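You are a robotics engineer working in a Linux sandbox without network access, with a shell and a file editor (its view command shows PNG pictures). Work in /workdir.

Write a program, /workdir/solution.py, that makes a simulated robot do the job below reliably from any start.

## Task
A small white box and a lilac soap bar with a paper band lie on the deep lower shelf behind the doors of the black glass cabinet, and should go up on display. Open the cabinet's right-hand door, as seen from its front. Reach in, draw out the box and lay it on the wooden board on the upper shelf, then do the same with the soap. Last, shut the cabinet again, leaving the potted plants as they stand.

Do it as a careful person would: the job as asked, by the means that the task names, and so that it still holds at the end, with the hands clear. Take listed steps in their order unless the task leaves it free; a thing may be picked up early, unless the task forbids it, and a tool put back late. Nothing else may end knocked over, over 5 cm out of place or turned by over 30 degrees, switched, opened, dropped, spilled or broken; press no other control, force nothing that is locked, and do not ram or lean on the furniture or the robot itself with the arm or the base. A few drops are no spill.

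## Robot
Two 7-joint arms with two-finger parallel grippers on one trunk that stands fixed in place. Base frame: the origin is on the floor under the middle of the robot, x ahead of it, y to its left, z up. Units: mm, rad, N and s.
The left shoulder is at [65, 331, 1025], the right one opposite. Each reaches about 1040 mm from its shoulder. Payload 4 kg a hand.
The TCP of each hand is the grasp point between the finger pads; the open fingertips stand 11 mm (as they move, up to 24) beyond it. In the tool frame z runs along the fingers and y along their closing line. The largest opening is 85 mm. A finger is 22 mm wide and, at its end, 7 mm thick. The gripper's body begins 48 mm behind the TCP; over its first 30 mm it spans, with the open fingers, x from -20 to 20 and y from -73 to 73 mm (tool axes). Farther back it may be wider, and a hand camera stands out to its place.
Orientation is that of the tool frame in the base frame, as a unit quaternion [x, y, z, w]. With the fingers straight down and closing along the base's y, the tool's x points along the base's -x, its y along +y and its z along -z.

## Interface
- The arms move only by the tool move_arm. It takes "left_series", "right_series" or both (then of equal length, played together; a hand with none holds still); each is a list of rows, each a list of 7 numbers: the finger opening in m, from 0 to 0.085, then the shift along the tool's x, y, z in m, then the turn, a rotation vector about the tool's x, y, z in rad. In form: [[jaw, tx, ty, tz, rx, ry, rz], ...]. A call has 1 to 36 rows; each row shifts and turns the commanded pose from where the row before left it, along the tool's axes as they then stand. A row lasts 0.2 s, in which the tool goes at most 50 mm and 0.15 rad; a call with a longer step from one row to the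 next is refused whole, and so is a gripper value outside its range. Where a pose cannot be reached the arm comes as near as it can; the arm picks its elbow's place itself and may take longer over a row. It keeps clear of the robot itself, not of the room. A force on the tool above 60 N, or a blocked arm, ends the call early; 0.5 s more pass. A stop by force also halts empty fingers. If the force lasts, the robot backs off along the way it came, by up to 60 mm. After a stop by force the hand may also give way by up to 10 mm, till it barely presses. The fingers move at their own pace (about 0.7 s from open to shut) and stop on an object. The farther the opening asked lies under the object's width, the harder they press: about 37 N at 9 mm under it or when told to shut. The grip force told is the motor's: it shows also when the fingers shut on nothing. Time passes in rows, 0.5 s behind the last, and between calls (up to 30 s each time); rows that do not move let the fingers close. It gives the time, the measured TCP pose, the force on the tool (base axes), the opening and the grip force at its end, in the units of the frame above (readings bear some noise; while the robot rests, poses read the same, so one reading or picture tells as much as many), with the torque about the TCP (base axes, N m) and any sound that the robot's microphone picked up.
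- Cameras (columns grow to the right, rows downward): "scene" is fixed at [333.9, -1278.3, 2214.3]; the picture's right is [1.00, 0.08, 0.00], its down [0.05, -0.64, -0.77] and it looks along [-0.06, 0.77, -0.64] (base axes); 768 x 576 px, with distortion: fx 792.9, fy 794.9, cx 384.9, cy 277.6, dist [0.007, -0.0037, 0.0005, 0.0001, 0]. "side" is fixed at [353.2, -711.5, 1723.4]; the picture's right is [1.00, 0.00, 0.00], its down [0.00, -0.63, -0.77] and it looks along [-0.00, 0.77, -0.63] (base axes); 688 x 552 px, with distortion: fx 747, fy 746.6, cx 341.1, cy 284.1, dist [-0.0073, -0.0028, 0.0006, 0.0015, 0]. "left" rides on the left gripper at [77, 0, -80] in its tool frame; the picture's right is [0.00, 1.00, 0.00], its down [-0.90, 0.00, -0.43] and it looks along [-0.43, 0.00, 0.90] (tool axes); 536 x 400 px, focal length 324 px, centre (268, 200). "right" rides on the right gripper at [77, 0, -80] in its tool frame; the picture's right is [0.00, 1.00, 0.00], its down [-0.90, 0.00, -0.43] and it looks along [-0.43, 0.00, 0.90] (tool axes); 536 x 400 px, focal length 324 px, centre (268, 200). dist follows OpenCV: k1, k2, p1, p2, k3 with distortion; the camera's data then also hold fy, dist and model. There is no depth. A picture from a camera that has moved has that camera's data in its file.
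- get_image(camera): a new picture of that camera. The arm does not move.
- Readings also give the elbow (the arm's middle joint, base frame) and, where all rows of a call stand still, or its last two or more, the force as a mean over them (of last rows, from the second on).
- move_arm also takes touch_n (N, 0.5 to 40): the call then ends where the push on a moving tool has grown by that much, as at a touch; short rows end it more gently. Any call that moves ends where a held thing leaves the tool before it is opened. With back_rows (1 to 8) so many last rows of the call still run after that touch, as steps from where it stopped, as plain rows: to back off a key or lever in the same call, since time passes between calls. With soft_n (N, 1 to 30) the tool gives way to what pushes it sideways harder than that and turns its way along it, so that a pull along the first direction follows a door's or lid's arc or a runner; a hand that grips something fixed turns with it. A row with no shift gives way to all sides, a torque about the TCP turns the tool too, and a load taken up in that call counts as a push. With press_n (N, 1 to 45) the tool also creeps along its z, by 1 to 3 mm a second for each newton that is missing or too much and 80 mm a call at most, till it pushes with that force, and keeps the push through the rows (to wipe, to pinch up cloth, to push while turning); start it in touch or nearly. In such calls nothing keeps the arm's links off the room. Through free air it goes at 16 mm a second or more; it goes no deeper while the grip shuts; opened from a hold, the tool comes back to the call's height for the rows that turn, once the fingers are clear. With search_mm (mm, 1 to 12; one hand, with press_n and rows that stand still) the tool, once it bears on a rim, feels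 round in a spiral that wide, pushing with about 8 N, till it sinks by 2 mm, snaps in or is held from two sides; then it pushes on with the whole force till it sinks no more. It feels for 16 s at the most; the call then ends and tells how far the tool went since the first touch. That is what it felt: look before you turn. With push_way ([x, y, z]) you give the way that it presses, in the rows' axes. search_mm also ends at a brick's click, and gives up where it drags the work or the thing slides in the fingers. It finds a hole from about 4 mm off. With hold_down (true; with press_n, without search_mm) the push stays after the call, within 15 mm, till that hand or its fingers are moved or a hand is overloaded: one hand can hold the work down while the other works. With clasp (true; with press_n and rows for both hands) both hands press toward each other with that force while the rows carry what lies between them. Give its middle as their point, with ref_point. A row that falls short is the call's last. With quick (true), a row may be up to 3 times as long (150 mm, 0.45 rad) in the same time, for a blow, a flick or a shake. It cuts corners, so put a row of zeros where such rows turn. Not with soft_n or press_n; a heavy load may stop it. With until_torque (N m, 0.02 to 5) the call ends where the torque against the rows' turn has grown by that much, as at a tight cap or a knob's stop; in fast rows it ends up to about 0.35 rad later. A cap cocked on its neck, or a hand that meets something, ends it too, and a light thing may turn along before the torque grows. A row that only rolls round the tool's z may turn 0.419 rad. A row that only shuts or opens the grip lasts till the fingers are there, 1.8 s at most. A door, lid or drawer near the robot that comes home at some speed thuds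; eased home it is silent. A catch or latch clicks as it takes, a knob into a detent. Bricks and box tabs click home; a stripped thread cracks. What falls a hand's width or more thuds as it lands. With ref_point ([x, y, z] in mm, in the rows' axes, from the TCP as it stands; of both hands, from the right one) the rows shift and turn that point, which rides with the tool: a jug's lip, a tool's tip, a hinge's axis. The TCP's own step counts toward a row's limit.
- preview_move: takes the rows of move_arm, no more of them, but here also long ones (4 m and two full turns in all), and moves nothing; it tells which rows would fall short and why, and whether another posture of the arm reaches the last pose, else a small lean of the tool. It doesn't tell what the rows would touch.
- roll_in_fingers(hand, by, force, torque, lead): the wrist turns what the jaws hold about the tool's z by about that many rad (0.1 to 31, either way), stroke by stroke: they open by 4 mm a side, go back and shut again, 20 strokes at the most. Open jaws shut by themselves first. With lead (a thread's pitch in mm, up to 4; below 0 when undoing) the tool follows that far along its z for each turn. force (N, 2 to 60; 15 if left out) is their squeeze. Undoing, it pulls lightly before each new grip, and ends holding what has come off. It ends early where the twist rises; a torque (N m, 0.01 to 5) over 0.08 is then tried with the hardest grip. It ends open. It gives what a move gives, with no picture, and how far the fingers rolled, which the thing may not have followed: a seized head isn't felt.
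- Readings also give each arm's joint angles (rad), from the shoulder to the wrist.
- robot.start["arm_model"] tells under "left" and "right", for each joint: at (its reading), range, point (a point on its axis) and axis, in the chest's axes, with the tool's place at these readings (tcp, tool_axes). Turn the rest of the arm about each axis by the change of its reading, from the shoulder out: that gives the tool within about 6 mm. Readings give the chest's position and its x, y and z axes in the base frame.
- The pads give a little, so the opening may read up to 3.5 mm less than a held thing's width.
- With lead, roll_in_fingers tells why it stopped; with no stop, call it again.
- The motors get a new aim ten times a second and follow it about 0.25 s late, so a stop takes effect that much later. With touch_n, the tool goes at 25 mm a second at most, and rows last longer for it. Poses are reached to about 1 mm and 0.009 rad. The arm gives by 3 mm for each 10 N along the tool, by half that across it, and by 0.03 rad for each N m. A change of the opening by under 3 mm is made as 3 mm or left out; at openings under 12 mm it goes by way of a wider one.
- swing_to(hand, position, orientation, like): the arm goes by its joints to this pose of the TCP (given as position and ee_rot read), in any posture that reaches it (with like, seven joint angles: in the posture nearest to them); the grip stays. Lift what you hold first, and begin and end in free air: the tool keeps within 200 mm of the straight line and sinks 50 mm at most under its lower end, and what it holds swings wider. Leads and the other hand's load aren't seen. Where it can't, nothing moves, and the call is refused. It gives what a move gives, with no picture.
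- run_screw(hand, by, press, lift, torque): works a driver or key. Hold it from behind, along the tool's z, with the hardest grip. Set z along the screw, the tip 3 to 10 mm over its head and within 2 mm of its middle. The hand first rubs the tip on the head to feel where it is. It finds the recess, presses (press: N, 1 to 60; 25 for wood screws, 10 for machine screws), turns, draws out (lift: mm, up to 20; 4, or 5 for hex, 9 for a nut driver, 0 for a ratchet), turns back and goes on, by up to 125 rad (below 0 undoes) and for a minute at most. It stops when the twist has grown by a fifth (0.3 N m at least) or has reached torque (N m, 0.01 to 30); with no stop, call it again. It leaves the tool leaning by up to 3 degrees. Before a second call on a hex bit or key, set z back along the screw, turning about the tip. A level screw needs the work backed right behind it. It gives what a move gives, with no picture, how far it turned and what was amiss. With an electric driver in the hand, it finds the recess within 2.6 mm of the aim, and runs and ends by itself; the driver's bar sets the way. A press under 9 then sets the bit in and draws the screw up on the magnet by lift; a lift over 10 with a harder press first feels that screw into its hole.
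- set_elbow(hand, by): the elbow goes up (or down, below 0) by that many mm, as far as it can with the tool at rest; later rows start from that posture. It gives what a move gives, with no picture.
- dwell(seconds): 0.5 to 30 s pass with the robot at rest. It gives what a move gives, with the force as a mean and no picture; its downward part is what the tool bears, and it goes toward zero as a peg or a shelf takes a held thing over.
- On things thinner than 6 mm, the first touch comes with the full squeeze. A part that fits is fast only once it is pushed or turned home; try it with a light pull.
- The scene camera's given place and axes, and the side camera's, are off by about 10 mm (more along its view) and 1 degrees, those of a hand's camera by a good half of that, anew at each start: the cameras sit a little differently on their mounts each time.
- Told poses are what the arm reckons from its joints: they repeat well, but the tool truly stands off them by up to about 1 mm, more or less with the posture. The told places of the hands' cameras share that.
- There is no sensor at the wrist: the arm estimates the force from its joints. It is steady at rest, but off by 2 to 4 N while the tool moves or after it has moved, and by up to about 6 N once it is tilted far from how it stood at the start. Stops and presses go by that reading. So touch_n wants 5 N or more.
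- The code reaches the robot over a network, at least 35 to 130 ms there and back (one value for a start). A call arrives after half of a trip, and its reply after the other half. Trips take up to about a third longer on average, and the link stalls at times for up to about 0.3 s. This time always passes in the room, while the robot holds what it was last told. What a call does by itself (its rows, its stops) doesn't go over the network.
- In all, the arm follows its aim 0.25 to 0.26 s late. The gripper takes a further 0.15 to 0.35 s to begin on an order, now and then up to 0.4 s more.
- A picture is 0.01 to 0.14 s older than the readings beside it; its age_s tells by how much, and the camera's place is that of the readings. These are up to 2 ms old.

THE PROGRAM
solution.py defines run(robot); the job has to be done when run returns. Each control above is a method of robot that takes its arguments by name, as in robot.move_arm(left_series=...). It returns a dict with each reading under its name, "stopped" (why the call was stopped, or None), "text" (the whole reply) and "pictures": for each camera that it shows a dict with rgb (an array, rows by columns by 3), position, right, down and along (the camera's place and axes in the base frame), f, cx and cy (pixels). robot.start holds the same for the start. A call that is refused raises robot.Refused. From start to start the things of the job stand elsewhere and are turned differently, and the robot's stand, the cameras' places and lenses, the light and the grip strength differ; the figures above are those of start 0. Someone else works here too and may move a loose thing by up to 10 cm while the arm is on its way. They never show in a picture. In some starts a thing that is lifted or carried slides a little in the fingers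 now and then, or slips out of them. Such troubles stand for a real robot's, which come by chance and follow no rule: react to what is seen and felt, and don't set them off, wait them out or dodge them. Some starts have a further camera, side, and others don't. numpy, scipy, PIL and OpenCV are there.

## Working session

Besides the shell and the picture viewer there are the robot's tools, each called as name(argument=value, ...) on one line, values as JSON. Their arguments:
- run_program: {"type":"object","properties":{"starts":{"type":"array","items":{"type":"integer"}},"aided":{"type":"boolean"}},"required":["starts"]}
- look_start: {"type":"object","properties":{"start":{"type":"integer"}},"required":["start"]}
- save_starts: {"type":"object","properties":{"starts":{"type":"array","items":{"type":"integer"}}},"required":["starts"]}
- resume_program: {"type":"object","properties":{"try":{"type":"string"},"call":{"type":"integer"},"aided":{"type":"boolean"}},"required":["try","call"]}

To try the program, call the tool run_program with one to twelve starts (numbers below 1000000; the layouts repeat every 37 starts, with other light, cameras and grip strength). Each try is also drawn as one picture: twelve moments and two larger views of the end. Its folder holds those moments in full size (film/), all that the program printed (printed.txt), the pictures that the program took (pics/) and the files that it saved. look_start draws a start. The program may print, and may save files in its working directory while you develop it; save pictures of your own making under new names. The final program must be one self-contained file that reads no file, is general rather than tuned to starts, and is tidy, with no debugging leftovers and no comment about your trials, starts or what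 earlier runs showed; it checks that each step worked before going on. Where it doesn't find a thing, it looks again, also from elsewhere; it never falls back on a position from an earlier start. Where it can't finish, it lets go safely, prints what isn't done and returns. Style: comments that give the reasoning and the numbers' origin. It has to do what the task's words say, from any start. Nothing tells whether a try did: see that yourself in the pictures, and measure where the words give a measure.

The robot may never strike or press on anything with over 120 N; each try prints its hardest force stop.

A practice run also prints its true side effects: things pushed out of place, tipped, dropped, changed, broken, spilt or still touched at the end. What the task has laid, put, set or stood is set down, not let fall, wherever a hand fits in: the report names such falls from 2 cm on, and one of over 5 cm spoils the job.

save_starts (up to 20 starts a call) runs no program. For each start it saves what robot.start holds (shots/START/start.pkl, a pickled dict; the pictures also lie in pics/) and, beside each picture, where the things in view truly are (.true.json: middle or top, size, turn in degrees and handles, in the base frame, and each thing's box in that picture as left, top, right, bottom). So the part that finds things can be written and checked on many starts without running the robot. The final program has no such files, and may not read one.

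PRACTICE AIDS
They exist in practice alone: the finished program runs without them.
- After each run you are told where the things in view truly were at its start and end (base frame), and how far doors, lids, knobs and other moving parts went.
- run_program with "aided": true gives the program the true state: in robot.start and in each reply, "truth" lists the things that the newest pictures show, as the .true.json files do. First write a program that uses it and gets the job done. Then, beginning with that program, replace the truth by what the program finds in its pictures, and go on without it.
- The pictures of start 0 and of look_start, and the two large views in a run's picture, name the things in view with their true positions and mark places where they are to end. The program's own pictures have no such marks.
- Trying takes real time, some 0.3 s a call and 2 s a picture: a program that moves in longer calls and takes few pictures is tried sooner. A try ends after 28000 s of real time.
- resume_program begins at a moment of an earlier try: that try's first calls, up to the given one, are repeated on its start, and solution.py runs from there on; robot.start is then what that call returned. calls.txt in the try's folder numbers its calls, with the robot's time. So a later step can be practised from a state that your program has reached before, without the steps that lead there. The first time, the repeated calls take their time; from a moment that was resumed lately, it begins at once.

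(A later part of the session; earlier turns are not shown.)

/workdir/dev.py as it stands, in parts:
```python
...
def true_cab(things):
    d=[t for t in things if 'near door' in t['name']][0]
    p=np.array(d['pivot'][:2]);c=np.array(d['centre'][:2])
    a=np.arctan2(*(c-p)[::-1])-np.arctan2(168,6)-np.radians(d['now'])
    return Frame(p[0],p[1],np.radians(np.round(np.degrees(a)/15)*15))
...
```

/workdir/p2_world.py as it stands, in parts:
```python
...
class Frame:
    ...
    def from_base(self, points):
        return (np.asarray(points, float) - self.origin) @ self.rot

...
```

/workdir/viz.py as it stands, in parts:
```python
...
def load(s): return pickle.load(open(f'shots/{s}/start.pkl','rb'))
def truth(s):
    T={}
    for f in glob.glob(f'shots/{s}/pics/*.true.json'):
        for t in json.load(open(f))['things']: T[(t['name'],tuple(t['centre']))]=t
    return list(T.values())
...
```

```bash
cd /workdir && cat dev.py viz.py ortho.py mont.py feas.py feas2.py; cat tab.txt | head -60
```

```text
import pickle,time,os
from p2_world import *
np.set_printoptions(precision=3,suppress=True,linewidth=170)
def true_cab(things):
    d=[t for t in things if 'near door' in t['name']][0]
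    p=np.array(d['pivot'][:2]);c=np.array(d['centre'][:2])
    a=np.arctan2(*(c-p)[::-1])-np.arctan2(168,6)-np.radians(d['now'])
    return Frame(p[0],p[1],np.radians(np.round(np.degrees(a)/15)*15))
def things_of(tr):
    if isinstance(tr,dict): tr=tr.get('things',tr)
    return tr
class Dev:
    def __init__(s,robot):
        s.robot=robot;s.r=robot.start;s.arms={h:Arm(robot.start,h) for h in ('left','right')};s.rng=np.random.default_rng(0)
        s.cab=true_cab(things_of(robot.start['truth']));s.door=0;s.shots=[]
    def q(s,h): return np.array(s.r[h+'_joint angles'])
    def space(s,h,**k):
        o='left' if h=='right' else 'right'
        at,r=s.arms[o].balls(s.q(o),np.array(HAND_BALLS+finger_balls(85),float))
        return Space(s.arms[h],[(s.cab,np.concatenate([CABINET,FAR_HANDLE,ROOM])),(s.cab.turned(s.door),np.concatenate([DOOR,NEAR_HANDLE]))],(at[0],r),**k)
    def swing(s,h,q):
        p,R=s.arms[h].pose(q);t0=s.r['t'];q0=s.q(h);w=time.time()
        s.r=s.robot.swing_to(hand=h,position=p.tolist(),orientation=Rotation.from_matrix(R).as_quat().tolist(),like=q.tolist())
        print('swing',h,'dq',np.abs(q-q0).max().round(2),'err',s.q(h)-q,'dt %.1f'%(s.r['t']-t0),'wall %.1f'%(time.time()-w),s.r['stopped'],np.array(s.r[h+'_position'])-p)
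    def go(s,h,p,R):
        sp=s.space(h);Q=s.arms[h].postures(p,R)
        if len(Q): c=sp.clearance(Q);Q=Q[c>min(30,c.max()-5)]
        if not len(Q) or c.max()<8: print('no posture');return False
        t=time.time();path=find_path(sp,s.q(h),Q,s.rng)
        if path is None: print('no path');return False
        print('path',len(path),'%.1f'%(time.time()-t))
        for q in path[1:]:
            try: s.swing(h,q)
            except s.robot.Refused as e: print('REFUSED',e);return False
        return True
    def look(s,h,eye,at,up=(0,0,1)):
        eye,at=s.cab.to_base(eye),s.cab.to_base(at)
        C=tool_axes(at-eye,s.cab.rot@up)@turn([0,0.4456,0])
        if s.go(h,eye-C@[77,0,-80],C): s.snap(h)
    def snap(s,h):
        p=s.robot.get_image(camera=h)['pictures'][h];p['reading']={k:v for k,v in s.r.items() if k not in('pictures','text')};p['hand']=h;s.shots.append(p)
        pickle.dump(s.shots,open('shots.pkl','wb'))
import numpy as np,cv2,pickle,json,glob
from PIL import Image
from kin import *
def load(s): return pickle.load(open(f'shots/{s}/start.pkl','rb'))
def truth(s):
    T={}
    for f in glob.glob(f'shots/{s}/pics/*.true.json'):
        for t in json.load(open(f))['things']: T[(t['name'],tuple(t['centre']))]=t
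    return list(T.values())
def cabpose(things):
    d=[t for t in things if 'near door' in t['name']][0]
    p=np.array(d['pivot'][:2]);c=np.array(d['centre'][:2])
    a=np.arctan2(*(c-p)[::-1])-np.arctan2(168,6)-np.radians(d['now'])
    a=np.radians(np.round(np.degrees(a)/15)*15)
    return np.array([p[0],p[1],a])
def c2b(cab,X):
    X=np.asarray(X,float);c,s=np.cos(cab[2]),np.sin(cab[2])
    return X@np.array([[c,s,0],[-s,c,0],[0,0,1]])+[cab[0],cab[1],0]
def b2c(cab,X):
    X=np.asarray(X,float)-[cab[0],cab[1],0];c,s=np.cos(cab[2]),np.sin(cab[2])
    return X@np.array([[c,-s,0],[s,c,0],[0,0,1]])
def proj(p,X):
    d=np.asarray(X,float)-p['position'];z=d@p['along'];x=d@p['right']/z;y=d@p['down']/z
    if 'dist' in p:
        k1,k2,p1,p2,k3=p['dist'];r=x*x+y*y;g=1+k1*r+k2*r*r
        x,y=x*g+2*p1*x*y+p2*(r+2*x*x),y*g+p1*(r+2*y*y)+2*p2*x*y
    return np.stack([p['cx']+p['f']*x,p['cy']+p.get('fy',p['f'])*y],-1),z
def canvas(p,k=2): return cv2.resize(np.ascontiguousarray(p['rgb']),None,fx=k,fy=k,interpolation=cv2.INTER_CUBIC)
def line(im,p,a,b,col=(255,0,0),k=2):
    X=np.linspace(a,b,30);uv,z=proj(p,X);uv=uv[z>30]*k
    if len(uv)>1: cv2.polylines(im,[np.round((np.clip(uv,-5000,5000)-.5)*16).astype(np.int32)],False,col,1,cv2.LINE_AA,4)
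def boxedges(lo,hi):
    E=[]
    for ax in range(3):
        o=[i for i in range(3) if i!=ax]
        for a in (lo,hi):
            for b in (lo,hi):
                p=np.array(lo,float);p[o[0]]=a[o[0]];p[o[1]]=b[o[1]];q=p.copy();q[ax]=hi[ax];E.append((p,q))
    return E
from viz import *
def rect(p,X):
    uv,z=proj(p,X.reshape(-1,3));uv=uv.reshape(X.shape[:2]+(2,)).astype(np.float32)-.5;z=z.reshape(X.shape[:2])
    h,w=p['rgb'].shape[:2]
    im=cv2.remap(np.ascontiguousarray(p['rgb']),uv[...,0],uv[...,1],cv2.INTER_LINEAR).astype(np.float32)
    ok=(z>30)&(uv[...,0]>0)&(uv[...,0]<w-1)&(uv[...,1]>0)&(uv[...,1]<h-1)
    im[~ok]=np.nan;return im
def plane(ax,val,ra,rb,res):
    # image columns along ra (first other axis), rows along rb
    a=np.arange(ra[1],ra[2],res*np.sign(ra[2]-ra[1]));b=np.arange(rb[1],rb[2],res*np.sign(rb[2]-rb[1]))
    X=np.zeros((len(b),len(a),3));X[...,ax]=val;X[...,ra[0]]=a[None];X[...,rb[0]]=b[:,None];return X,a,b
def grid(im,a,b,step=100,gam=.6):
    im=(255*(np.nan_to_num(im)/255.).clip(0,1)**gam).astype(np.uint8).copy()
    for arr,vert in ((a,1),(b,0)):
        for g in np.arange(np.ceil(arr.min()/step)*step,arr.max(),step):
            i=int(np.argmin(abs(arr-g)))
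            if vert: im[::6,i]=(255,255,0);cv2.putText(im,str(int(g)),(i+2,10),0,.35,(0,255,255))
            else: im[i,::6]=(255,255,0);cv2.putText(im,str(int(g)),(0,i-2),0,.35,(0,255,255))
    return im
def hcat(ims):
    H=max(i.shape[0] for i in ims);return np.concatenate([np.pad(i,((0,H-i.shape[0]),(0,6),(0,0))) for i in ims],1)
import sys,numpy as np
from PIL import Image, ImageDraw
def mont(files,out,cols=4,w=480,labels=None):
    ims=[]
    for i,f in enumerate(files):
        im=Image.open(f).convert('RGB') if isinstance(f,str) else Image.fromarray(f)
        im=im.resize((w,int(w*0.75)),Image.LANCZOS)
        d=ImageDraw.Draw(im); d.text((3,3),str(labels[i] if labels else (f if isinstance(f,str) else i))[-40:],fill=(255,255,0))
        ims.append(im)
    h=ims[0].size[1]; rows=(len(ims)+cols-1)//cols
    M=Image.new('RGB',(cols*w,rows*h))
    for i,im in enumerate(ims): M.paste(im,((i%cols)*w,(i//cols)*h))
    M.save(out)
if __name__=='__main__':
    mont(sys.argv[4:],sys.argv[1],int(sys.argv[2]),int(sys.argv[3]))
from dev import *
import viz
stands={}
rows=[]
for s in range(37):
    T=viz.truth(s);cab=true_cab(T);key=(int(cab.origin[0]),int(cab.origin[1]),int(round(np.degrees(cab.yaw))))
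    stands.setdefault(key,[]).append(s)
    for t in T:
        if 'door' not in t['name']: rows.append((t['name']+('U' if t['centre'][2]>1000 else 'L')+(str(int(cab.from_base(t['centre'])[1]//120)) if 'tiny' in t['name'] else ''),cab.from_base(t['centre'])))
if __name__=='__main__':
  for n in sorted({r[0] for r in rows}):
    a=np.array([r[1] for r in rows if r[0]==n]);print(n,len(a),a.min(0).round(),a.max(0).round())
  st=viz.load(0);arms={h:Arm(st,h) for h in ('left','right')}
  def grip(az,pitch): 
    return tool_axes([np.cos(az)*np.cos(pitch),np.sin(az)*np.cos(pitch),-np.sin(pitch)],[0,0,1])
  for key,ss in stands.items():
    cab=Frame(key[0],key[1],np.radians(key[2]));print(key,ss)
    for door in ((55,) if key[0]==423 else (60,75,95)):
      for h in arms:
        o='left' if h=='right' else 'right'
        at,r=arms[o].balls(np.array([0,-.3,0,.5,0,.5,0]),np.array(HAND_BALLS,float))
        sp=Space(arms[h],[(cab,np.concatenate([CABINET[1:],FAR_HANDLE,ROOM])),(cab.turned(np.radians(door)),np.concatenate([DOOR,NEAR_HANDLE]))],(at[0],r),60,touchable=[(cab,CABINET[:1])])
        out=[]
        for P in ((230,215,769),(300,215,769),(220,100,769),(320,100,769),(120,130,1089),(300,130,1089)):
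            ok=[]
            for az in range(-70,71,10):
                for pitch in (30,38,45):
                    Q=arms[h].postures(cab.to_base(P),cab.rot@grip(np.radians(az),np.radians(pitch)),24)
                    if len(Q) and sp.clearance(Q).max()>12: ok.append(az);break
            out.append('%4d..%-4d'%(min(ok),max(ok)) if ok else '    --    ')
        if any('..' in x for x in out): print('   door',door,h[0],*out)
from feas import *
st=viz.load(0);arms={h:Arm(st,h) for h in ('left','right')}
def grip(az,pitch,roll): return tool_axes([np.cos(az)*np.cos(pitch),np.sin(az)*np.cos(pitch),-np.sin(pitch)],[0,0,roll])
for key,ss in stands.items():
    cab=Frame(key[0],key[1],np.radians(key[2]));print(key,ss)
    for h in arms:
        o='left' if h=='right' else 'right'
        at,r=arms[o].balls(np.array([0,-.3,0,.5,0,.5,0]),np.array(HAND_BALLS,float));out=[]
        for door in (0,20,40,55,65,75,85,95):
            D=cab.turned(np.radians(door))
            sp=Space(arms[h],[(cab,np.concatenate([CABINET[:8],CABINET[9:],ROOM]))],(at[0],r),12,touchable=[(cab,CABINET[8:9]),(D,DOOR)])
            ok=[]
            for a in range(-90,61,15):
                for pitch in (0,25,45,-25):
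                    Q=arms[h].postures(D.to_base(HANDLE+[-14*np.cos(np.radians(a)),-14*np.sin(np.radians(a)),0]),D.rot@grip(np.radians(a),np.radians(pitch),1),24)
                    if len(Q) and sp.clearance(Q).max()>15: ok.append(a);break
            out.append('%d:'%door+('%4d..%-4d'%(min(ok),max(ok)) if ok else '    --    '))
        print('  ',h[0],*out)
--- 0 ['scene', 'side', 'left', 'right'] L [374.0, 335.3, 1218.6] R [331.8, -177.6, 1218.4] chest [-0.0, -0.0, 1024.7] [  333.9 -1278.3  2214.3] [ 353.2 -711.5 1723.4]
    near door [479.0, 2.0, 1047.0] [[443.0, 158.0, 1058.0]] [473.0, -166.0, 743.0] 0.0 [0.0, 105.0]
    tape refill box [740.0, 34.0, 756.0] [100.0, 40.0, 26.0] 128.0 [743.0, 769.0]
    serving board [732.0, -39.0, 1056.0] [220.0, 140.0, 14.0] 128.0 [1049.0, 1063.0]
    lavender soap [754.0, -78.0, 756.0] [75.0, 50.0, 26.0] 87.0 [743.0, 769.0]
    far door [479.0, 338.0, 1047.0] [[443.0, 182.0, 1058.0]] [473.0, 506.0, 743.0] 0.0 [0.0, 105.0]
    tiny pilea [585.0, 306.0, 1100.0] [83.0, 63.0, 103.0] -45.0 [1049.0, 1151.0]
    tiny fern [611.0, 426.0, 1107.0] [63.0, 71.0, 117.0] 160.0 [1049.0, 1165.0]
    tiny fern [680.0, 180.0, 1105.0] [60.0, 61.0, 114.0] -43.0 [1049.0, 1162.0]
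--- 1 ['scene', 'side', 'left', 'right'] L [218.6, 305.6, 1256.2] R [372.0, 53.4, 1219.2] chest [-0.1, -0.1, 1024.7] [1026.5 -542.5 1952.7] [1071.6 -883.7 1342.7]
    near door [549.0, 340.0, 1047.0] [[414.0, 425.0, 1058.0]] [664.0, 217.0, 743.0] 0.0 [0.0, 105.0]
    tape refill box [721.0, 585.0, 756.0] [100.0, 40.0, 26.0] -163.0 [743.0, 769.0]
    serving board [766.0, 504.0, 1056.0] [220.0, 140.0, 14.0] 113.0 [1049.0, 1063.0]
    lavender soap [789.0, 483.0, 756.0] [75.0, 50.0, 26.0] 116.0 [743.0, 769.0]
    far door [312.0, 577.0, 1047.0] [[397.0, 442.0, 1058.0]] [189.0, 692.0, 743.0] 0.0 [0.0, 105.0]
    tiny pilea [454.0, 648.0, 1100.0] [83.0, 63.0, 103.0] 0.0 [1049.0, 1151.0]
--- 2 ['scene', 'side', 'left', 'right'] L [303.5, 222.9, 1218.7] R [370.2, -64.5, 1218.5] chest [-0.1, -0.1, 1024.9] [  336.3 -1356.   1958. ] [ 159.6  704.3 1744.3]
    near door [529.0, 152.0, 1047.0] [[493.0, 308.0, 1058.0]] [523.0, -16.0, 743.0] 0.0 [0.0, 105.0]
    tape refill box [764.0, 200.0, 756.0] [100.0, 40.0, 26.0] 0.0 [743.0, 769.0]
    serving board [676.0, 115.0, 1056.0] [220.0, 140.0, 14.0] -156.0 [1049.0, 1063.0]
    lavender soap [781.0, 79.0, 756.0] [75.0, 50.0, 26.0] -172.0 [743.0, 769.0]
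    far door [529.0, 488.0, 1047.0] [[493.0, 332.0, 1058.0]] [523.0, 656.0, 743.0] 0.0 [0.0, 105.0]
    tiny fern [710.0, 330.0, 1105.0] [60.0, 61.0, 114.0] -43.0 [1049.0, 1162.0]
--- 3 ['scene', 'side', 'left', 'right'] L [417.3, 193.2, 1218.8] R [347.4, -143.9, 1251.7] chest [0.1, -0.0, 1024.7] [  497.  -1039.5  1849.2] [  14.5   40.7 1942.8]
    near door [479.0, 2.0, 1047.0] [[443.0, 158.0, 1058.0]] [473.0, -166.0, 743.0] 0.0 [0.0, 105.0]
    tape refill box [734.0, 50.0, 756.0] [100.0, 40.0, 26.0] 0.0 [743.0, 769.0]
    serving board [633.0, -41.0, 1056.0] [220.0, 140.0, 14.0] -55.0 [1049.0, 1063.0]
    lavender soap [727.0, -41.0, 756.0] [75.0, 50.0, 26.0] 172.0 [743.0, 769.0]
    far door [479.0, 338.0, 1047.0] [[443.0, 182.0, 1058.0]] [473.0, 506.0, 743.0] 0.0 [0.0, 105.0]
    tiny pilea [584.0, 306.0, 1100.0] [83.0, 63.0, 103.0] -45.0 [1049.0, 1151.0]
    tiny fern [679.0, 180.0, 1105.0] [60.0, 61.0, 114.0] -43.0 [1049.0, 1162.0]
    tiny fern [610.0, 426.0, 1107.0] [63.0, 71.0, 117.0] 160.0 [1049.0, 1165.0]
    golden monstera [470.0, 186.0, 1741.0] [747.0, 408.0, 638.0] 0.0 [1423.0, 2060.0]
--- 4 ['scene', 'side', 'left', 'right'] L [302.0, 224.1, 1218.6] R [459.1, -20.1, 1217.3] chest [0.1, -0.1, 1024.7] [  506.1 -1185.9  1384.4] [  55.   -81.6 1929.2]
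    near door [529.0, 152.0, 1047.0] [[493.0, 308.0, 1058.0]] [523.0, -16.0, 743.0] 0.0 [0.0, 105.0]
    tape refill box [755.0, 214.0, 756.0] [100.0, 40.0, 26.0] 158.0 [743.0, 769.0]
    serving board [764.0, 125.0, 1056.0] [220.0, 140.0, 14.0] -94.0 [1049.0, 1063.0]
    lavender soap [770.0, 114.0, 756.0] [75.0, 50.0, 26.0] -90.0 [743.0, 769.0]
    far door [529.0, 488.0, 1047.0] [[493.0, 332.0, 1058.0]] [523.0, 656.0, 743.0] 0.0 [0.0, 105.0]
    tiny pilea [633.0, 456.0, 1100.0] [83.0, 63.0, 103.0] -45.0 [1049.0, 1151.0]
--- 5 ['scene', 'side', 'left', 'right'] L [373.9, 335.4, 1218.7] R [326.5, -188.2, 1219.1] chest [-0.1, 0.0, 1024.7] [  55.3  -17.8 1985.1] [  85.1 -829.4 2044.2]
    near door [529.0, -48.0, 1047.0] [[493.0, 108.0, 1058.0]] [523.0, -216.0, 743.0] 0.0 [0.0, 105.0]
    tape refill box [784.0, 19.0, 756.0] [100.0, 40.0, 26.0] -50.0 [743.0, 769.0]
    serving board [739.0, -56.0, 1056.0] [220.0, 140.0, 14.0] -146.0 [1049.0, 1063.0]
    lavender soap [785.0, -100.0, 756.0] [75.0, 50.0, 26.0] 73.0 [743.0, 769.0]
    far door [529.0, 288.0, 1047.0] [[493.0, 132.0, 1058.0]] [523.0, 456.0, 743.0] 0.0 [0.0, 105.0]
    tiny pilea [657.0, 256.0, 1100.0] [83.0, 63.0, 103.0] -45.0 [1049.0, 1151.0]
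    tiny fern [683.0, 376.0, 1107.0] [63.0, 71.0, 117.0] 160.0 [1049.0, 1165.0]
--- 6 ['scene', 'side', 'left', 'right'] L [373.8, 335.1, 1129.5] R [277.9, -365.8, 1254.5] chest [0.0, -0.1, 1024.8] [-583.7 -983.4 1414.5] [-235.  -857.7 1979.9]
    near door [429.0, -248.0, 1047.0] [[393.0, -92.0, 1058.0]] [423.0, -416.0, 743.0] 0.0 [0.0, 105.0]
    tape refill box [703.0, -193.0, 756.0] [100.0, 40.0, 26.0] -40.0 [743.0, 769.0]
    serving board [568.0, -306.0, 1056.0] [220.0, 140.0, 14.0] -2.0 [1049.0, 1063.0]
    lavender soap [685.0, -329.0, 756.0] [75.0, 50.0, 26.0] -105.0 [743.0, 769.0]
    tiny fern [545.0, 176.0, 1107.0] [63.0, 71.0, 117.0] 160.0 [1049.0, 1165.0]
    far door [429.0, 88.0, 1047.0] [[393.0, -68.0, 1058.0]] [423.0, 256.0, 743.0] 0.0 [0.0, 105.0]
    tiny pilea [519.0, 56.0, 1100.0] [83.0, 63.0, 103.0] -45.0 [1049.0, 1151.0]
    tiny succulent [559.0, 177.0, 778.0] [73.0, 67.0, 72.0] 7.0 [743.0, 814.0]
--- 7 ['scene', 'side', 'left', 'right'] L [324.1, 191.5, 1218.6] R [342.2, -154.6, 1246.3] chest [0.1, -0.1, 1024.9] [ 735.5 -613.8 1658.5] [  939.1 -1105.2  2190.6]
    near door [549.0, 128.0, 1047.0] [[414.0, 213.0, 1058.0]] [664.0, 5.0, 743.0] 0.0 [0.0, 105.0]
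    tape refill box [702.0, 367.0, 756.0] [100.0, 40.0, 26.0] 23.0 [743.0, 769.0]
```

View /workdir/start0/pics/000_scene.png

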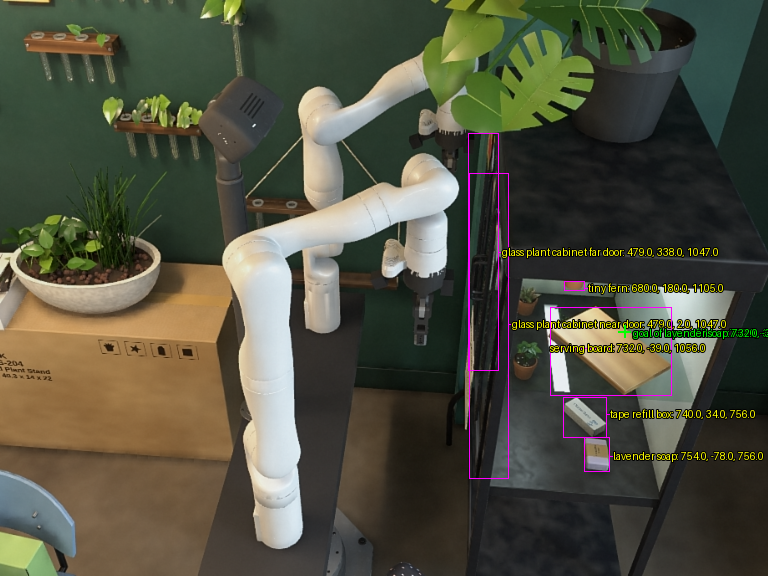

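View /workdir/start0/pics/000_side.png

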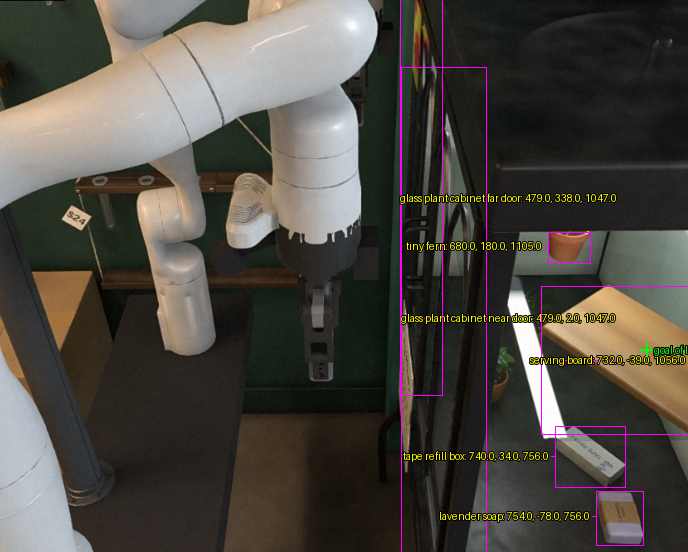

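```bash
cd /workdir && python3 -c "
import viz,numpy as np
s=viz.load(0)
print(s['arm_model']['left']['range'],s['arm_model']['right']['range']); print(s.keys())
from dev import *
for k in range(37):
    s=viz.load(k);T=viz.truth(k);cab=true_cab(T)
    o=[]
    for n in ('box','soap','board'):
        t=[t for t in T if n in t['name']]
        if t:
            t=t[0];c=cab.from_base(t['centre']);yaw=[v for kk,v in t.items() if 'turn' in kk][0]
            o.append('%s %3d %3d %4d'%(n,c[0],c[1],(yaw-np.degrees(cab.yaw)+90)%180-90))
    print(k,cab.origin[:2],int(round(np.degrees(cab.yaw))),*o,sep=' | ')
for k in range(37):
    s=viz.load(k);print(k,np.array(s['left_joint angles']).round(1),np.array(s['right_joint angles']).round(1))
"; cat fitpol2.py | head -60; ls runs; cat solution.py
```

```text
[[-3.05433, 3.05433], [-2.19911, 2.19911], [-3.05433, 3.05433], [0.03491, 2.53073], [-3.05433, 3.05433], [-2.04204, 2.04204], [-3.05433, 3.05433]] [[-3.05433, 3.05433], [-2.19911, 2.19911], [-3.05433, 3.05433], [0.03491, 2.53073], [-3.05433, 3.05433], [-2.04204, 2.04204], [-3.05433, 3.05433]]
dict_keys(['stopped', 'text', 't', 'left_position', 'left_ee_rot', 'left_ft_force', 'left_ft_torque', 'left_width', 'left_grasp_force', 'left_joint angles', 'left_elbow', 'right_position', 'right_ee_rot', 'right_ft_force', 'right_ft_torque', 'right_width', 'right_grasp_force', 'right_joint angles', 'right_elbow', 'chest position', 'chest axes', 'pictures', 'arm_model'])
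from dev import *
st=pickle.load(open('shots/10/start.pkl','rb'));arms={h:Arm(st,h) for h in ('left','right')}
log=pickle.load(open('runs/005_start10/log.pkl','rb'))
H=np.array(HAND_BALLS+finger_balls(85),float)
ot,orr=arms['right'].balls(np.array(st['right_joint angles']),H)
for h,q0,rows,q1,p1,r1 in log[:8]:
    a=arms[h];at,r=a.balls(q1,H);sp=Space(a,[],None)
    print([ (round(float((box_distance(at[:,sp.moving],TRUNK[i:i+1])-r[sp.moving]).min())),int(np.argmin(box_distance(at[:,sp.moving],TRUNK[i:i+1])-r[sp.moving]))+5) for i in range(4)],ball_distance(at,r,ot[0],orr),ball_distance(at[:,sp.far],r[sp.far],at[:,sp.near],r[sp.near]),a.jacobian(q1)[0],at[0,7].round())
print(list(enumerate(a.ball_link.tolist())))
003_start10
004_start10
005_start10
006_start16
007_start16
008_start16
009_start2
import sys;sys.path.insert(0,'/workdir')
from dev import *
def run(robot):
    d=Dev(robot);h='right';a=d.arms[h]
    def go(q):
        q=np.array(q)
        for x in np.linspace(d.q(h),q,int(np.abs(q-d.q(h)).max()/.6)+2)[1:]:
            try: d.swing(h,x)
            except robot.Refused as e: print('ref',e,x);return
    go([1.0,-.3,.3,1.0,.5,1.5,2.0])
    go([1.613,-1.377,0.63,1.103,0.735,0.775,1.997])
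    print('the odd one')
    go([1.295,-1.206,0.483,1.305,1.037,0.554,1.982])
    print(d.q(h))Traceback (most recent call last):
  File "<string>", line 12, in <module>
    t=t[0];c=cab.from_base(t['centre']);yaw=[v for kk,v in t.items() if 'turn' in kk][0]
                                            ~~~~~~~~~~~~~~~~~~~~~~~~~~~~~~~~~~~~~~~~~^^^
IndexError: list index out of range
```

```bash
cd /workdir && python3 -c "
import viz,numpy as np
from dev import *
print([t for t in viz.truth(0) if 'box' in t['name'] or 'near' in t['name']])
"; cat fitpol.py; sed -n 1,40p runs/005_start10/calls.txt | cut -c1-250
```

```text
[{'name': 'glass plant cabinet near door', 'centre': [479.0, 2.0, 1047.0], 'handles': [[443.0, 158.0, 1058.0]], 'moves': 'turns', 'axis': [0.0, 0.0, 1.0], 'pivot': [473.0, -166.0, 743.0], 'now': 0.0, 'shut_open': [0.0, 105.0], 'box': [0, 154, 172, 345]}, {'name': 'tape refill box', 'centre': [740.0, 34.0, 756.0], 'size': [100.0, 40.0, 26.0], 'yaw': 128.0, 'tilt': 0, 'foot_top_z': [743.0, 769.0], 'box': [137, 259, 148, 277]}]
from dev import *
st=pickle.load(open('shots/10/start.pkl','rb'));arms={h:Arm(st,h) for h in ('left','right')}
log=pickle.load(open('runs/005_start10/log.pkl','rb'))
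for h,q0,rows,q1,p1,r1 in log:
    a=arms[h];q=q0.copy();p,R=a.pose(q0)
    for row in rows:
        for k in range(4):
            p=p+R@np.array(row[1:4])*250;R=R@turn(np.array(row[4:])/4);q=a.refine(q,p,R)[0][0]
    q=a.refine(q,*a.pose(q1))[0][0]
    J=a.jacobian(q)[2][0];n=np.linalg.svd(J)[2][-1];n*=np.sign(n[2])
    print(h[0],len(rows),np.array(rows[0][1:]),'res %.3f'%(n@(q1-q)),'moved %.2f'%np.linalg.norm(q1-q0),'q',q1.round(2),'n',n.round(2))
1 6.9 s swing_to
2 12.5 s swing_to
3 12.7 s get_image
4 13.5 s move_arm
5 16.1 s move_arm
6 18.7 s move_arm
7 21.3 s move_arm
8 22.1 s move_arm
9 23.0 s move_arm
10 24.4 s move_arm
11 25.9 s move_arm
12 27.4 s move_arm
13 28.8 s move_arm
14 30.0 s move_arm
15 31.2 s move_arm
16 32.4 s move_arm
17 33.6 s move_arm
18 34.9 s move_arm
19 36.1 s move_arm
20 37.0 s move_arm
21 39.6 s move_arm
22 42.2 s move_arm
23 44.8 s move_arm
24 45.6 s move_arm
25 46.4 s move_arm
26 47.7 s move_arm
27 49.1 s move_arm
28 50.5 s move_arm
29 51.9 s move_arm
30 53.2 s move_arm
31 54.4 s move_arm
32 55.6 s move_arm
33 56.8 s move_arm
34 58.0 s move_arm
35 59.2 s move_arm
```

```bash
cd /workdir && cat > lay.py <<'E'
import viz,numpy as np
from dev import *
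def layout(k):
    T=viz.truth(k);cab=true_cab(T);o={}
    for n in ('box','soap','board'):
        t=[t for t in T if n in t['name']]
        if t:
            t=t[0];c=cab.from_base(t['centre']);o[n]=(c[0],c[1],np.radians((t['yaw']-round(np.degrees(cab.yaw))+90)%180-90))
    return cab,o
if __name__=='__main__':
  for k in range(37):
    cab,o=layout(k)
    print(k,cab.origin[:2],int(round(np.degrees(cab.yaw))),*['%s %3d %3d %4d'%(n,x[0],x[1],round(np.degrees(x[2]))) for n,x in o.items()],sep=' | ')
  for k in range(37):
    s=viz.load(k);print(k,np.array(s['left_joint angles']).round(1),np.array(s['right_joint angles']).round(1))
E
python3 lay.py; python3 fitpol.py
```

```text
0 | [ 473. -166.] | 0 | box 267 200  -52 | soap 281  88   87 | board 259 127  -52
1 | [664. 217.] | 45 | box 300 219  -28 | soap 276  99   71 | board 275 130   68
2 | [523. -16.] | 0 | box 241 216    0 | soap 258  95    8 | board 153 131   24
3 | [ 473. -166.] | 0 | box 261 216    0 | soap 254 125   -8 | board 160 125  -55
4 | [523. -16.] | 0 | box 232 230  -22 | soap 247 130  -90 | board 241 141   86
5 | [ 523. -216.] | 0 | box 261 235  -50 | soap 262 116   73 | board 216 160   34
6 | [ 423. -416.] | 0 | box 280 223  -40 | soap 262  87   75 | board 145 110   -2
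7 | [664.   5.] | 45 | box 282 229  -22 | soap 282 134   25 | board 152  62    2
8 | [523. -16.] | 0 | box 291 213   88 | soap 306  96   20 | board 244 160  -22
9 | [629.  40.] | 45 | box 280 210   63 | soap 309  89  -41 | board 217 159   82
10 | [ 573. -266.] | 0 | box 269 216    0 | soap 236 131   30 | board 245 157   16
11 | [ 523. -216.] | 0 | box 252 225  -77 | soap 225 100  -32 | board 143 131  -40
12 | [ 523. -216.] | 0 | box 252 209  -31 | soap 237  94   48 | board 114 112   86
13 | [ 523. -216.] | 0 | box 298 221   82 | soap 321 110   45 | board 259 167   -1
14 | [664.   5.] | 45 | box 272 226   44 | soap 294 118   47 | board 142  89    7
15 | [ 573. -266.] | 0 | box 217 213    1 | soap 227 142   18 | board 227 155  -28
16 | [664. 217.] | 45 | box 262 215    0 | soap 302 101  -57 | board 292  74    4
17 | [ 523. -216.] | 0 | box 271 210   14 | soap 236 100  -71 | board 204 117   26
18 | [ 473. -166.] | 0 | box 232 205   -5 | soap 197  90   54 | board 253 135   77
19 | [629.  40.] | 45 | box 286 228   44 | soap 301 113   18 | board 115 112   80
20 | [664.   5.] | 45 | box 270 234  -66 | soap 304 102   10 | board 137 116   69
21 | [ 523. -216.] | 0 | box 282 207  -47 | soap 250 106    0 | board 254 175   -9
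22 | [664.   5.] | 45 | box 262 198   -1 | soap 294 116   23 | board 150 113  -81
23 | [664. 217.] | 45 | box 316 211   13 | soap 313 120   65 | board 296 184   -3
24 | [664.  76.] | 45 | box 321 224  -21 | soap 305 125    2 | board 198  84   14
25 | [664.  76.] | 45 | box 302 222   70 | soap 276 115  -80 | board 243 118  -52
26 | [664.   5.] | 45 | box 309 220   69 | soap 306 112   -4 | board 159 177  -26
27 | [664.  76.] | 45 | box 257 202  -48 | soap 270  86   73 | board 239 166   27
28 | [664.   5.] | 45 | box 242 215  -38 | soap 273  86   13 | board 139 147  -16
29 | [664.   5.] | 45 | box 297 221   67 | soap 321 111  -76 | board 161 118   62
30 | [664.   5.] | 45 | box 280 216    0 | soap 296 114   54 | board 222 142   14
31 | [ 573. -266.] | 0 | box 277 216    0 | soap 255 131  -53 | board 265 127  -68
32 | [664.  76.] | 45 | box 258 215    0 | soap 270 118  -83 | board 241  95   10
33 | [664.   5.] | 45 | box 275 236   75 | soap 250 108  -17 | board 185 138  -81
34 | [ 523. -416.] | 0 | box 300 215   70 | soap 270  88  -15 | board 245 157  -26
35 | [ 573. -266.] | 0 | box 301 213  -27 | soap 299  98   -4 | board 262 119   85
36 | [ 423. -416.] | 0 | box 293 216    0 | soap 275 133   43 | board 220 194    3
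0 [ 1.4  0.3  1.8  1.3 -0.3  1.9 -2.7] [0.5 0.  0.  1.3 0.  1.8 2.6]
1 [ 1.  -0.4  0.4  1.4  0.1  2.   2.6] [ 0.9  0.5 -0.1  0.6  0.1  2.   2.2]
2 [ 1.8 -0.3  1.   1.4  0.2  1.9  2.4] [ 0.7  0.3 -0.   1.   0.   1.9  2.4]
3 [ 0.   0.2 -0.5  1.1  0.1  1.9  2.7] [ 0.5  0.1 -0.1  1.1  0.   2.   2.6]
4 [ 1.1 -0.1  0.6  1.4  0.1  1.8  2.6] [ 0.7  0.6  0.   0.5 -0.   2.   2.5]
5 [ 2.  -0.5  1.2  1.3  0.5  2.   2.5] [ 0.6 -0.   0.1  1.3  0.   1.8  2.7]
6 [-1.9 -0.4 -1.3  1.6 -0.4  1.7 -2.6] [-1.3 -0.2 -0.7  1.3 -0.2  2.  -2.6]
7 [ 0.6 -0.   0.1  1.3  0.   1.8  2.7] [ 0.5  0.1 -0.1  1.1  0.   1.9  2.6]
8 [-1.2  0.4 -1.8  1.3  0.4  1.9  2.6] [ 0.7  0.3 -0.   1.   0.   1.9  2.4]
9 [ 0.6  1.9  0.2  2.2  0.  -1.4  2.4] [ 0.6  0.2 -0.1  1.   0.   2.   2.5]
10 [ 0.6  0.2 -0.1  1.1  0.   1.9  2.5] [ 1.7 -0.1  1.1  1.3  0.1  1.9  2.5]
11 [ 1.3  0.3  1.9  1.3 -0.3  1.9 -2.7] [ 1.9 -0.2  1.1  1.4  0.2  1.9  2.4]
12 [ 0.6  0.1 -0.   1.2  0.   1.8  2.5] [ 1.7 -0.2  1.   1.3  0.2  1.9  2.5]
13 [ 0.4  0.3 -0.2  0.9  0.1  1.9  2.6] [ 1.9 -0.2  1.1  1.3  0.2  1.9  2.4]
14 [ 0.7  2.   0.7  1.2 -0.2 -0.8  2. ] [ 0.6  0.2 -0.1  1.   0.   2.   2.5]
15 [ 0.7  0.3 -0.   1.   0.   1.9  2.4] [ 0.6 -0.   0.1  1.3  0.   1.8  2.7]
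16 [-0.3 -0.   0.1  1.3  0.   1.8 -2.8] [ 0.9  0.5  0.1  0.6 -0.   2.   2.3]
17 [ 0.6  0.1 -0.1  1.2  0.   1.8  2.5] [ 0.5  0.1 -0.1  1.2  0.   1.8  2.6]
18 [ 1.9 -0.4  1.2  1.3  0.4  1.9  2.6] [ 0.5  0.1 -0.1  1.2  0.   1.8  2.6]
19 [ 0.6  1.9  0.3  2.2  0.  -1.4  2.4] [ 0.6  0.2 -0.   1.1  0.   1.9  2.5]
20 [ 1.   2.1  0.8  1.6 -0.4 -1.1  1.7] [ 0.6  0.2 -0.   1.1  0.   1.9  2.5]
21 [-1.3  0.4 -1.7  1.6  0.4  1.6  2.7] [ 0.5  0.1 -0.   1.1  0.   1.9  2.6]
22 [0.5 0.  0.  1.2 0.  2.  2.7] [ 0.6  0.1 -0.   1.2  0.   1.8  2.6]
23 [-0.9 -0.2 -0.4  1.4 -0.1  2.  -2.7] [ 0.9  0.5  0.1  0.7 -0.1  2.   2.3]
24 [-1.1  0.3 -1.6  1.6  0.3  1.6  2.6] [ 0.6  0.2 -0.1  1.1  0.   1.9  2.5]
25 [-1.7 -0.5 -1.2  1.6 -0.5  1.8 -2.6] [ 0.6  0.2 -0.   1.1  0.   1.9  2.5]
26 [ 0.6  2.   0.2  1.9 -0.3 -1.7  2.4] [ 0.5  0.1 -0.2  1.1  0.   1.9  2.5]
27 [ 0.9 -0.1  0.7  1.4  0.1  1.8  3. ] [ 0.8  0.3  0.1  0.9 -0.   1.9  2.4]
28 [ 0.5  2.   0.2  1.9 -0.2 -1.7  2.6] [ 0.6  0.1 -0.   1.1  0.   1.8  2.5]
29 [ 0.7  2.   0.8  1.2 -0.2 -0.8  2. ] [0.6 0.1 0.  1.2 0.  1.8 2.5]
30 [ 0.7  2.   0.8  1.2 -0.2 -0.8  2. ] [ 0.6  0.2 -0.   1.1  0.   1.9  2.5]
31 [ 0.7  0.3 -0.   1.   0.   1.9  2.4] [ 1.5 -0.2  0.8  1.4  0.2  1.9  2.5]
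32 [ 0.7 -0.1  0.2  1.3  0.   2.   2.7] [ 0.6  0.5 -0.1  0.6  0.1  2.   2.5]
33 [ 0.7  2.   0.8  1.2 -0.2 -0.8  2. ] [ 0.6  0.2 -0.   1.1  0.   1.9  2.5]
34 [ 0.8  0.4  0.   0.8 -0.   2.   2.3] [-0.4 -0.1 -0.   1.4 -0.   1.8 -2.7]
35 [ 0.7  0.3 -0.   1.   0.   1.9  2.4] [ 1.9 -0.4  1.1  1.4  0.4  1.9  2.5]
36 [ 1.3  0.3  1.9  1.3 -0.3  1.9 -2.7] [-0.4 -0.1 -0.   1.4  0.   1.8 -2.7]
l 1 [0 0 0 0 0 0] res 0.001 moved 0.00 q [ 1.24  1.32 -0.16  2.07 -0.76 -1.82 -0.06] n [ 0.46 -0.09  0.56  0.02 -0.3   0.42 -0.45]
l 10 [0 0 0 0 0 0] res 0.000 moved 0.00 q [ 1.24  1.32 -0.16  2.07 -0.76 -1.82 -0.06] n [ 0.46 -0.09  0.56  0.02 -0.3   0.42 -0.45]
l 10 [ 0.     0.    -0.002  0.     0.     0.   ] res 0.194 moved 0.21 q [ 1.35  1.32 -0.08  2.11 -0.86 -1.78 -0.17] n [ 0.46 -0.1   0.55  0.02 -0.3   0.44 -0.44]
l 10 [0.    0.    0.002 0.    0.    0.   ] res 0.003 moved 0.08 q [ 1.33  1.31 -0.05  2.07 -0.82 -1.74 -0.14] n [ 0.47 -0.04  0.57  0.02 -0.26  0.45 -0.42]
l 1 [ 0.    0.   -0.02  0.    0.    0.  ] res 0.003 moved 0.08 q [ 1.36  1.31 -0.07  2.11 -0.86 -1.78 -0.17] n [ 0.47 -0.05  0.56  0.02 -0.25  0.47 -0.41]
l 1 [0.   0.   0.02 0.   0.   0.  ] res 0.000 moved 0.08 q [ 1.33  1.31 -0.05  2.07 -0.82 -1.74 -0.14] n [ 0.47 -0.04  0.57  0.02 -0.26  0.45 -0.42]
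l 4 [ 0.    0.   -0.02  0.    0.    0.  ] res 0.312 moved 0.45 q [ 1.59  1.34  0.01  2.21 -1.07 -1.73 -0.36] n [ 0.48 -0.09  0.54  0.02 -0.24  0.54 -0.36]
l 4 [0.   0.   0.02 0.   0.   0.  ] res 0.005 moved 0.33 q [ 1.48  1.31  0.12  2.08 -0.89 -1.6  -0.26] n [ 0.48  0.04  0.58  0.02 -0.2   0.48 -0.39]
l 4 [0.   0.02 0.   0.   0.   0.  ] res 0.004 moved 0.34 q [ 1.56  1.28  0.07  1.88 -1.   -1.5  -0.06] n [ 0.46  0.01  0.61  0.02 -0.25  0.5  -0.32]
l 4 [ 0.   -0.02  0.    0.    0.    0.  ] res 0.004 moved 0.34 q [ 1.48  1.31  0.13  2.08 -0.89 -1.59 -0.27] n [ 0.48  0.04  0.58  0.02 -0.2   0.49 -0.39]
l 3 [0.02 0.   0.   0.   0.   0.  ] res 0.002 moved 0.20 q [ 1.48  1.14  0.14  2.16 -0.86 -1.54 -0.21] n [ 0.49  0.04  0.62  0.02 -0.12  0.45 -0.39]
l 3 [-0.02  0.    0.    0.    0.    0.  ] res 0.003 moved 0.21 q [ 1.48  1.31  0.13  2.07 -0.89 -1.59 -0.27] n [ 0.48  0.04  0.58  0.02 -0.2   0.49 -0.39]
l 3 [0.  0.  0.  0.  0.  0.1] res -0.023 moved 0.28 q [ 1.53  1.31  0.19  2.08 -0.91 -1.54  0.  ] n [ 0.48  0.08  0.58  0.02 -0.17  0.5  -0.38]
l 3 [ 0.   0.   0.   0.   0.  -0.1] res 0.002 moved 0.28 q [ 1.47  1.3   0.12  2.08 -0.88 -1.6  -0.26] n [ 0.48  0.04  0.58  0.02 -0.2   0.48 -0.4 ]
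l 3 [0.   0.   0.   0.05 0.   0.  ] res 0.004 moved 0.28 q [ 1.5   1.29  0.06  1.96 -1.08 -1.54 -0.12] n [ 0.47  0.01  0.6   0.02 -0.23  0.53 -0.28]
l 3 [ 0.    0.    0.   -0.05  0.    0.  ] res 0.003 moved 0.28 q [ 1.48  1.3   0.13  2.08 -0.88 -1.59 -0.26] n [ 0.48  0.04  0.58  0.02 -0.19  0.48 -0.39]
r 1 [0 0 0 0 0 0] res -0.000 moved 0.00 q [ 1.71 -0.13  1.07  1.27  0.12  1.93  2.55] n [ 0.8  -0.19  0.45  0.01  0.21  0.03 -0.28]
r 10 [0 0 0 0 0 0] res 0.000 moved 0.00 q [ 1.71 -0.13  1.07  1.27  0.12  1.93  2.55] n [ 0.8  -0.19  0.45  0.01  0.21  0.03 -0.28]
r 10 [ 0.     0.    -0.002  0.     0.     0.   ] res -0.008 moved 0.14 q [ 1.7  -0.09  1.12  1.19  0.09  1.99  2.6 ] n [ 0.8  -0.15  0.51  0.01  0.17  0.01 -0.22]
r 10 [0.    0.    0.002 0.    0.    0.   ] res -0.008 moved 0.14 q [ 1.7  -0.13  1.07  1.27  0.12  1.93  2.55] n [ 0.8  -0.19  0.45  0.01  0.21  0.03 -0.28]
r 1 [ 0.    0.   -0.02  0.    0.    0.  ] res -0.008 moved 0.14 q [ 1.69 -0.09  1.12  1.18  0.08  1.99  2.6 ] n [ 0.8  -0.15  0.52  0.01  0.17  0.01 -0.21]
r 1 [0.   0.   0.02 0.   0.   0.  ] res -0.009 moved 0.14 q [ 1.68 -0.12  1.06  1.27  0.12  1.93  2.55] n [ 0.8  -0.18  0.47  0.01  0.2   0.02 -0.27]
r 4 [ 0.    0.   -0.02  0.    0.    0.  ] res -0.153 moved 0.29 q [ 1.65 -0.04  1.16  1.1   0.04  2.05  2.67] n [ 0.79 -0.13  0.55  0.01  0.15  0.   -0.18]
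r 4 [0.   0.   0.02 0.   0.   0.  ] res -0.130 moved 0.53 q [ 1.57 -0.15  0.93  1.44  0.12  1.79  2.53] n [ 0.79 -0.21  0.42  0.01  0.23  0.04 -0.32]
r 4 [0.   0.02 0.   0.   0.   0.  ] res -0.036 moved 0.26 q [ 1.55  0.04  0.94  1.33 -0.03  1.78  2.52] n [ 0.67  0.02  0.74  0.01 -0.03  0.    0.06]
r 4 [ 0.   -0.02  0.    0.    0.    0.  ] res 0.056 moved 0.28 q [ 1.59 -0.16  0.94  1.44  0.13  1.79  2.52] n [ 0.79 -0.16  0.51  0.01  0.18  0.02 -0.25]
r 3 [0.02 0.   0.   0.   0.   0.  ] res -0.014 moved 0.43 q [ 1.57 -0.29  0.65  1.53  0.18  1.83  2.26] n [ 0.79 -0.18  0.38  0.01  0.21  0.07 -0.38]
r 3 [-0.02  0.    0.    0.    0.    0.  ] res -0.018 moved 0.44 q [ 1.56 -0.15  0.94  1.43  0.12  1.79  2.54] n [ 0.79 -0.17  0.5   0.01  0.19  0.03 -0.26]
r 3 [0.  0.  0.  0.  0.  0.1] res -0.019 moved 0.30 q [ 1.49 -0.14  0.88  1.43  0.11  1.79  2.25] n [ 0.79 -0.14  0.53  0.01  0.16  0.02 -0.22]
r 3 [ 0.   0.   0.   0.   0.  -0.1] res 0.055 moved 0.30 q [ 1.59 -0.16  0.95  1.44  0.13  1.79  2.52] n [ 0.79 -0.16  0.51  0.01  0.18  0.02 -0.24]
r 3 [0.   0.   0.   0.05 0.   0.  ] res -0.011 moved 0.14 q [ 1.59 -0.04  0.96  1.39  0.17  1.86  2.55] n [ 0.75 -0.07  0.66  0.01  0.07  0.01 -0.08]
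r 3 [ 0.    0.    0.   -0.05  0.    0.  ] res -0.011 moved 0.14 q [ 1.57 -0.15  0.94  1.44  0.12  1.79  2.53] n [ 0.79 -0.17  0.49  0.01  0.19  0.03 -0.26]
```

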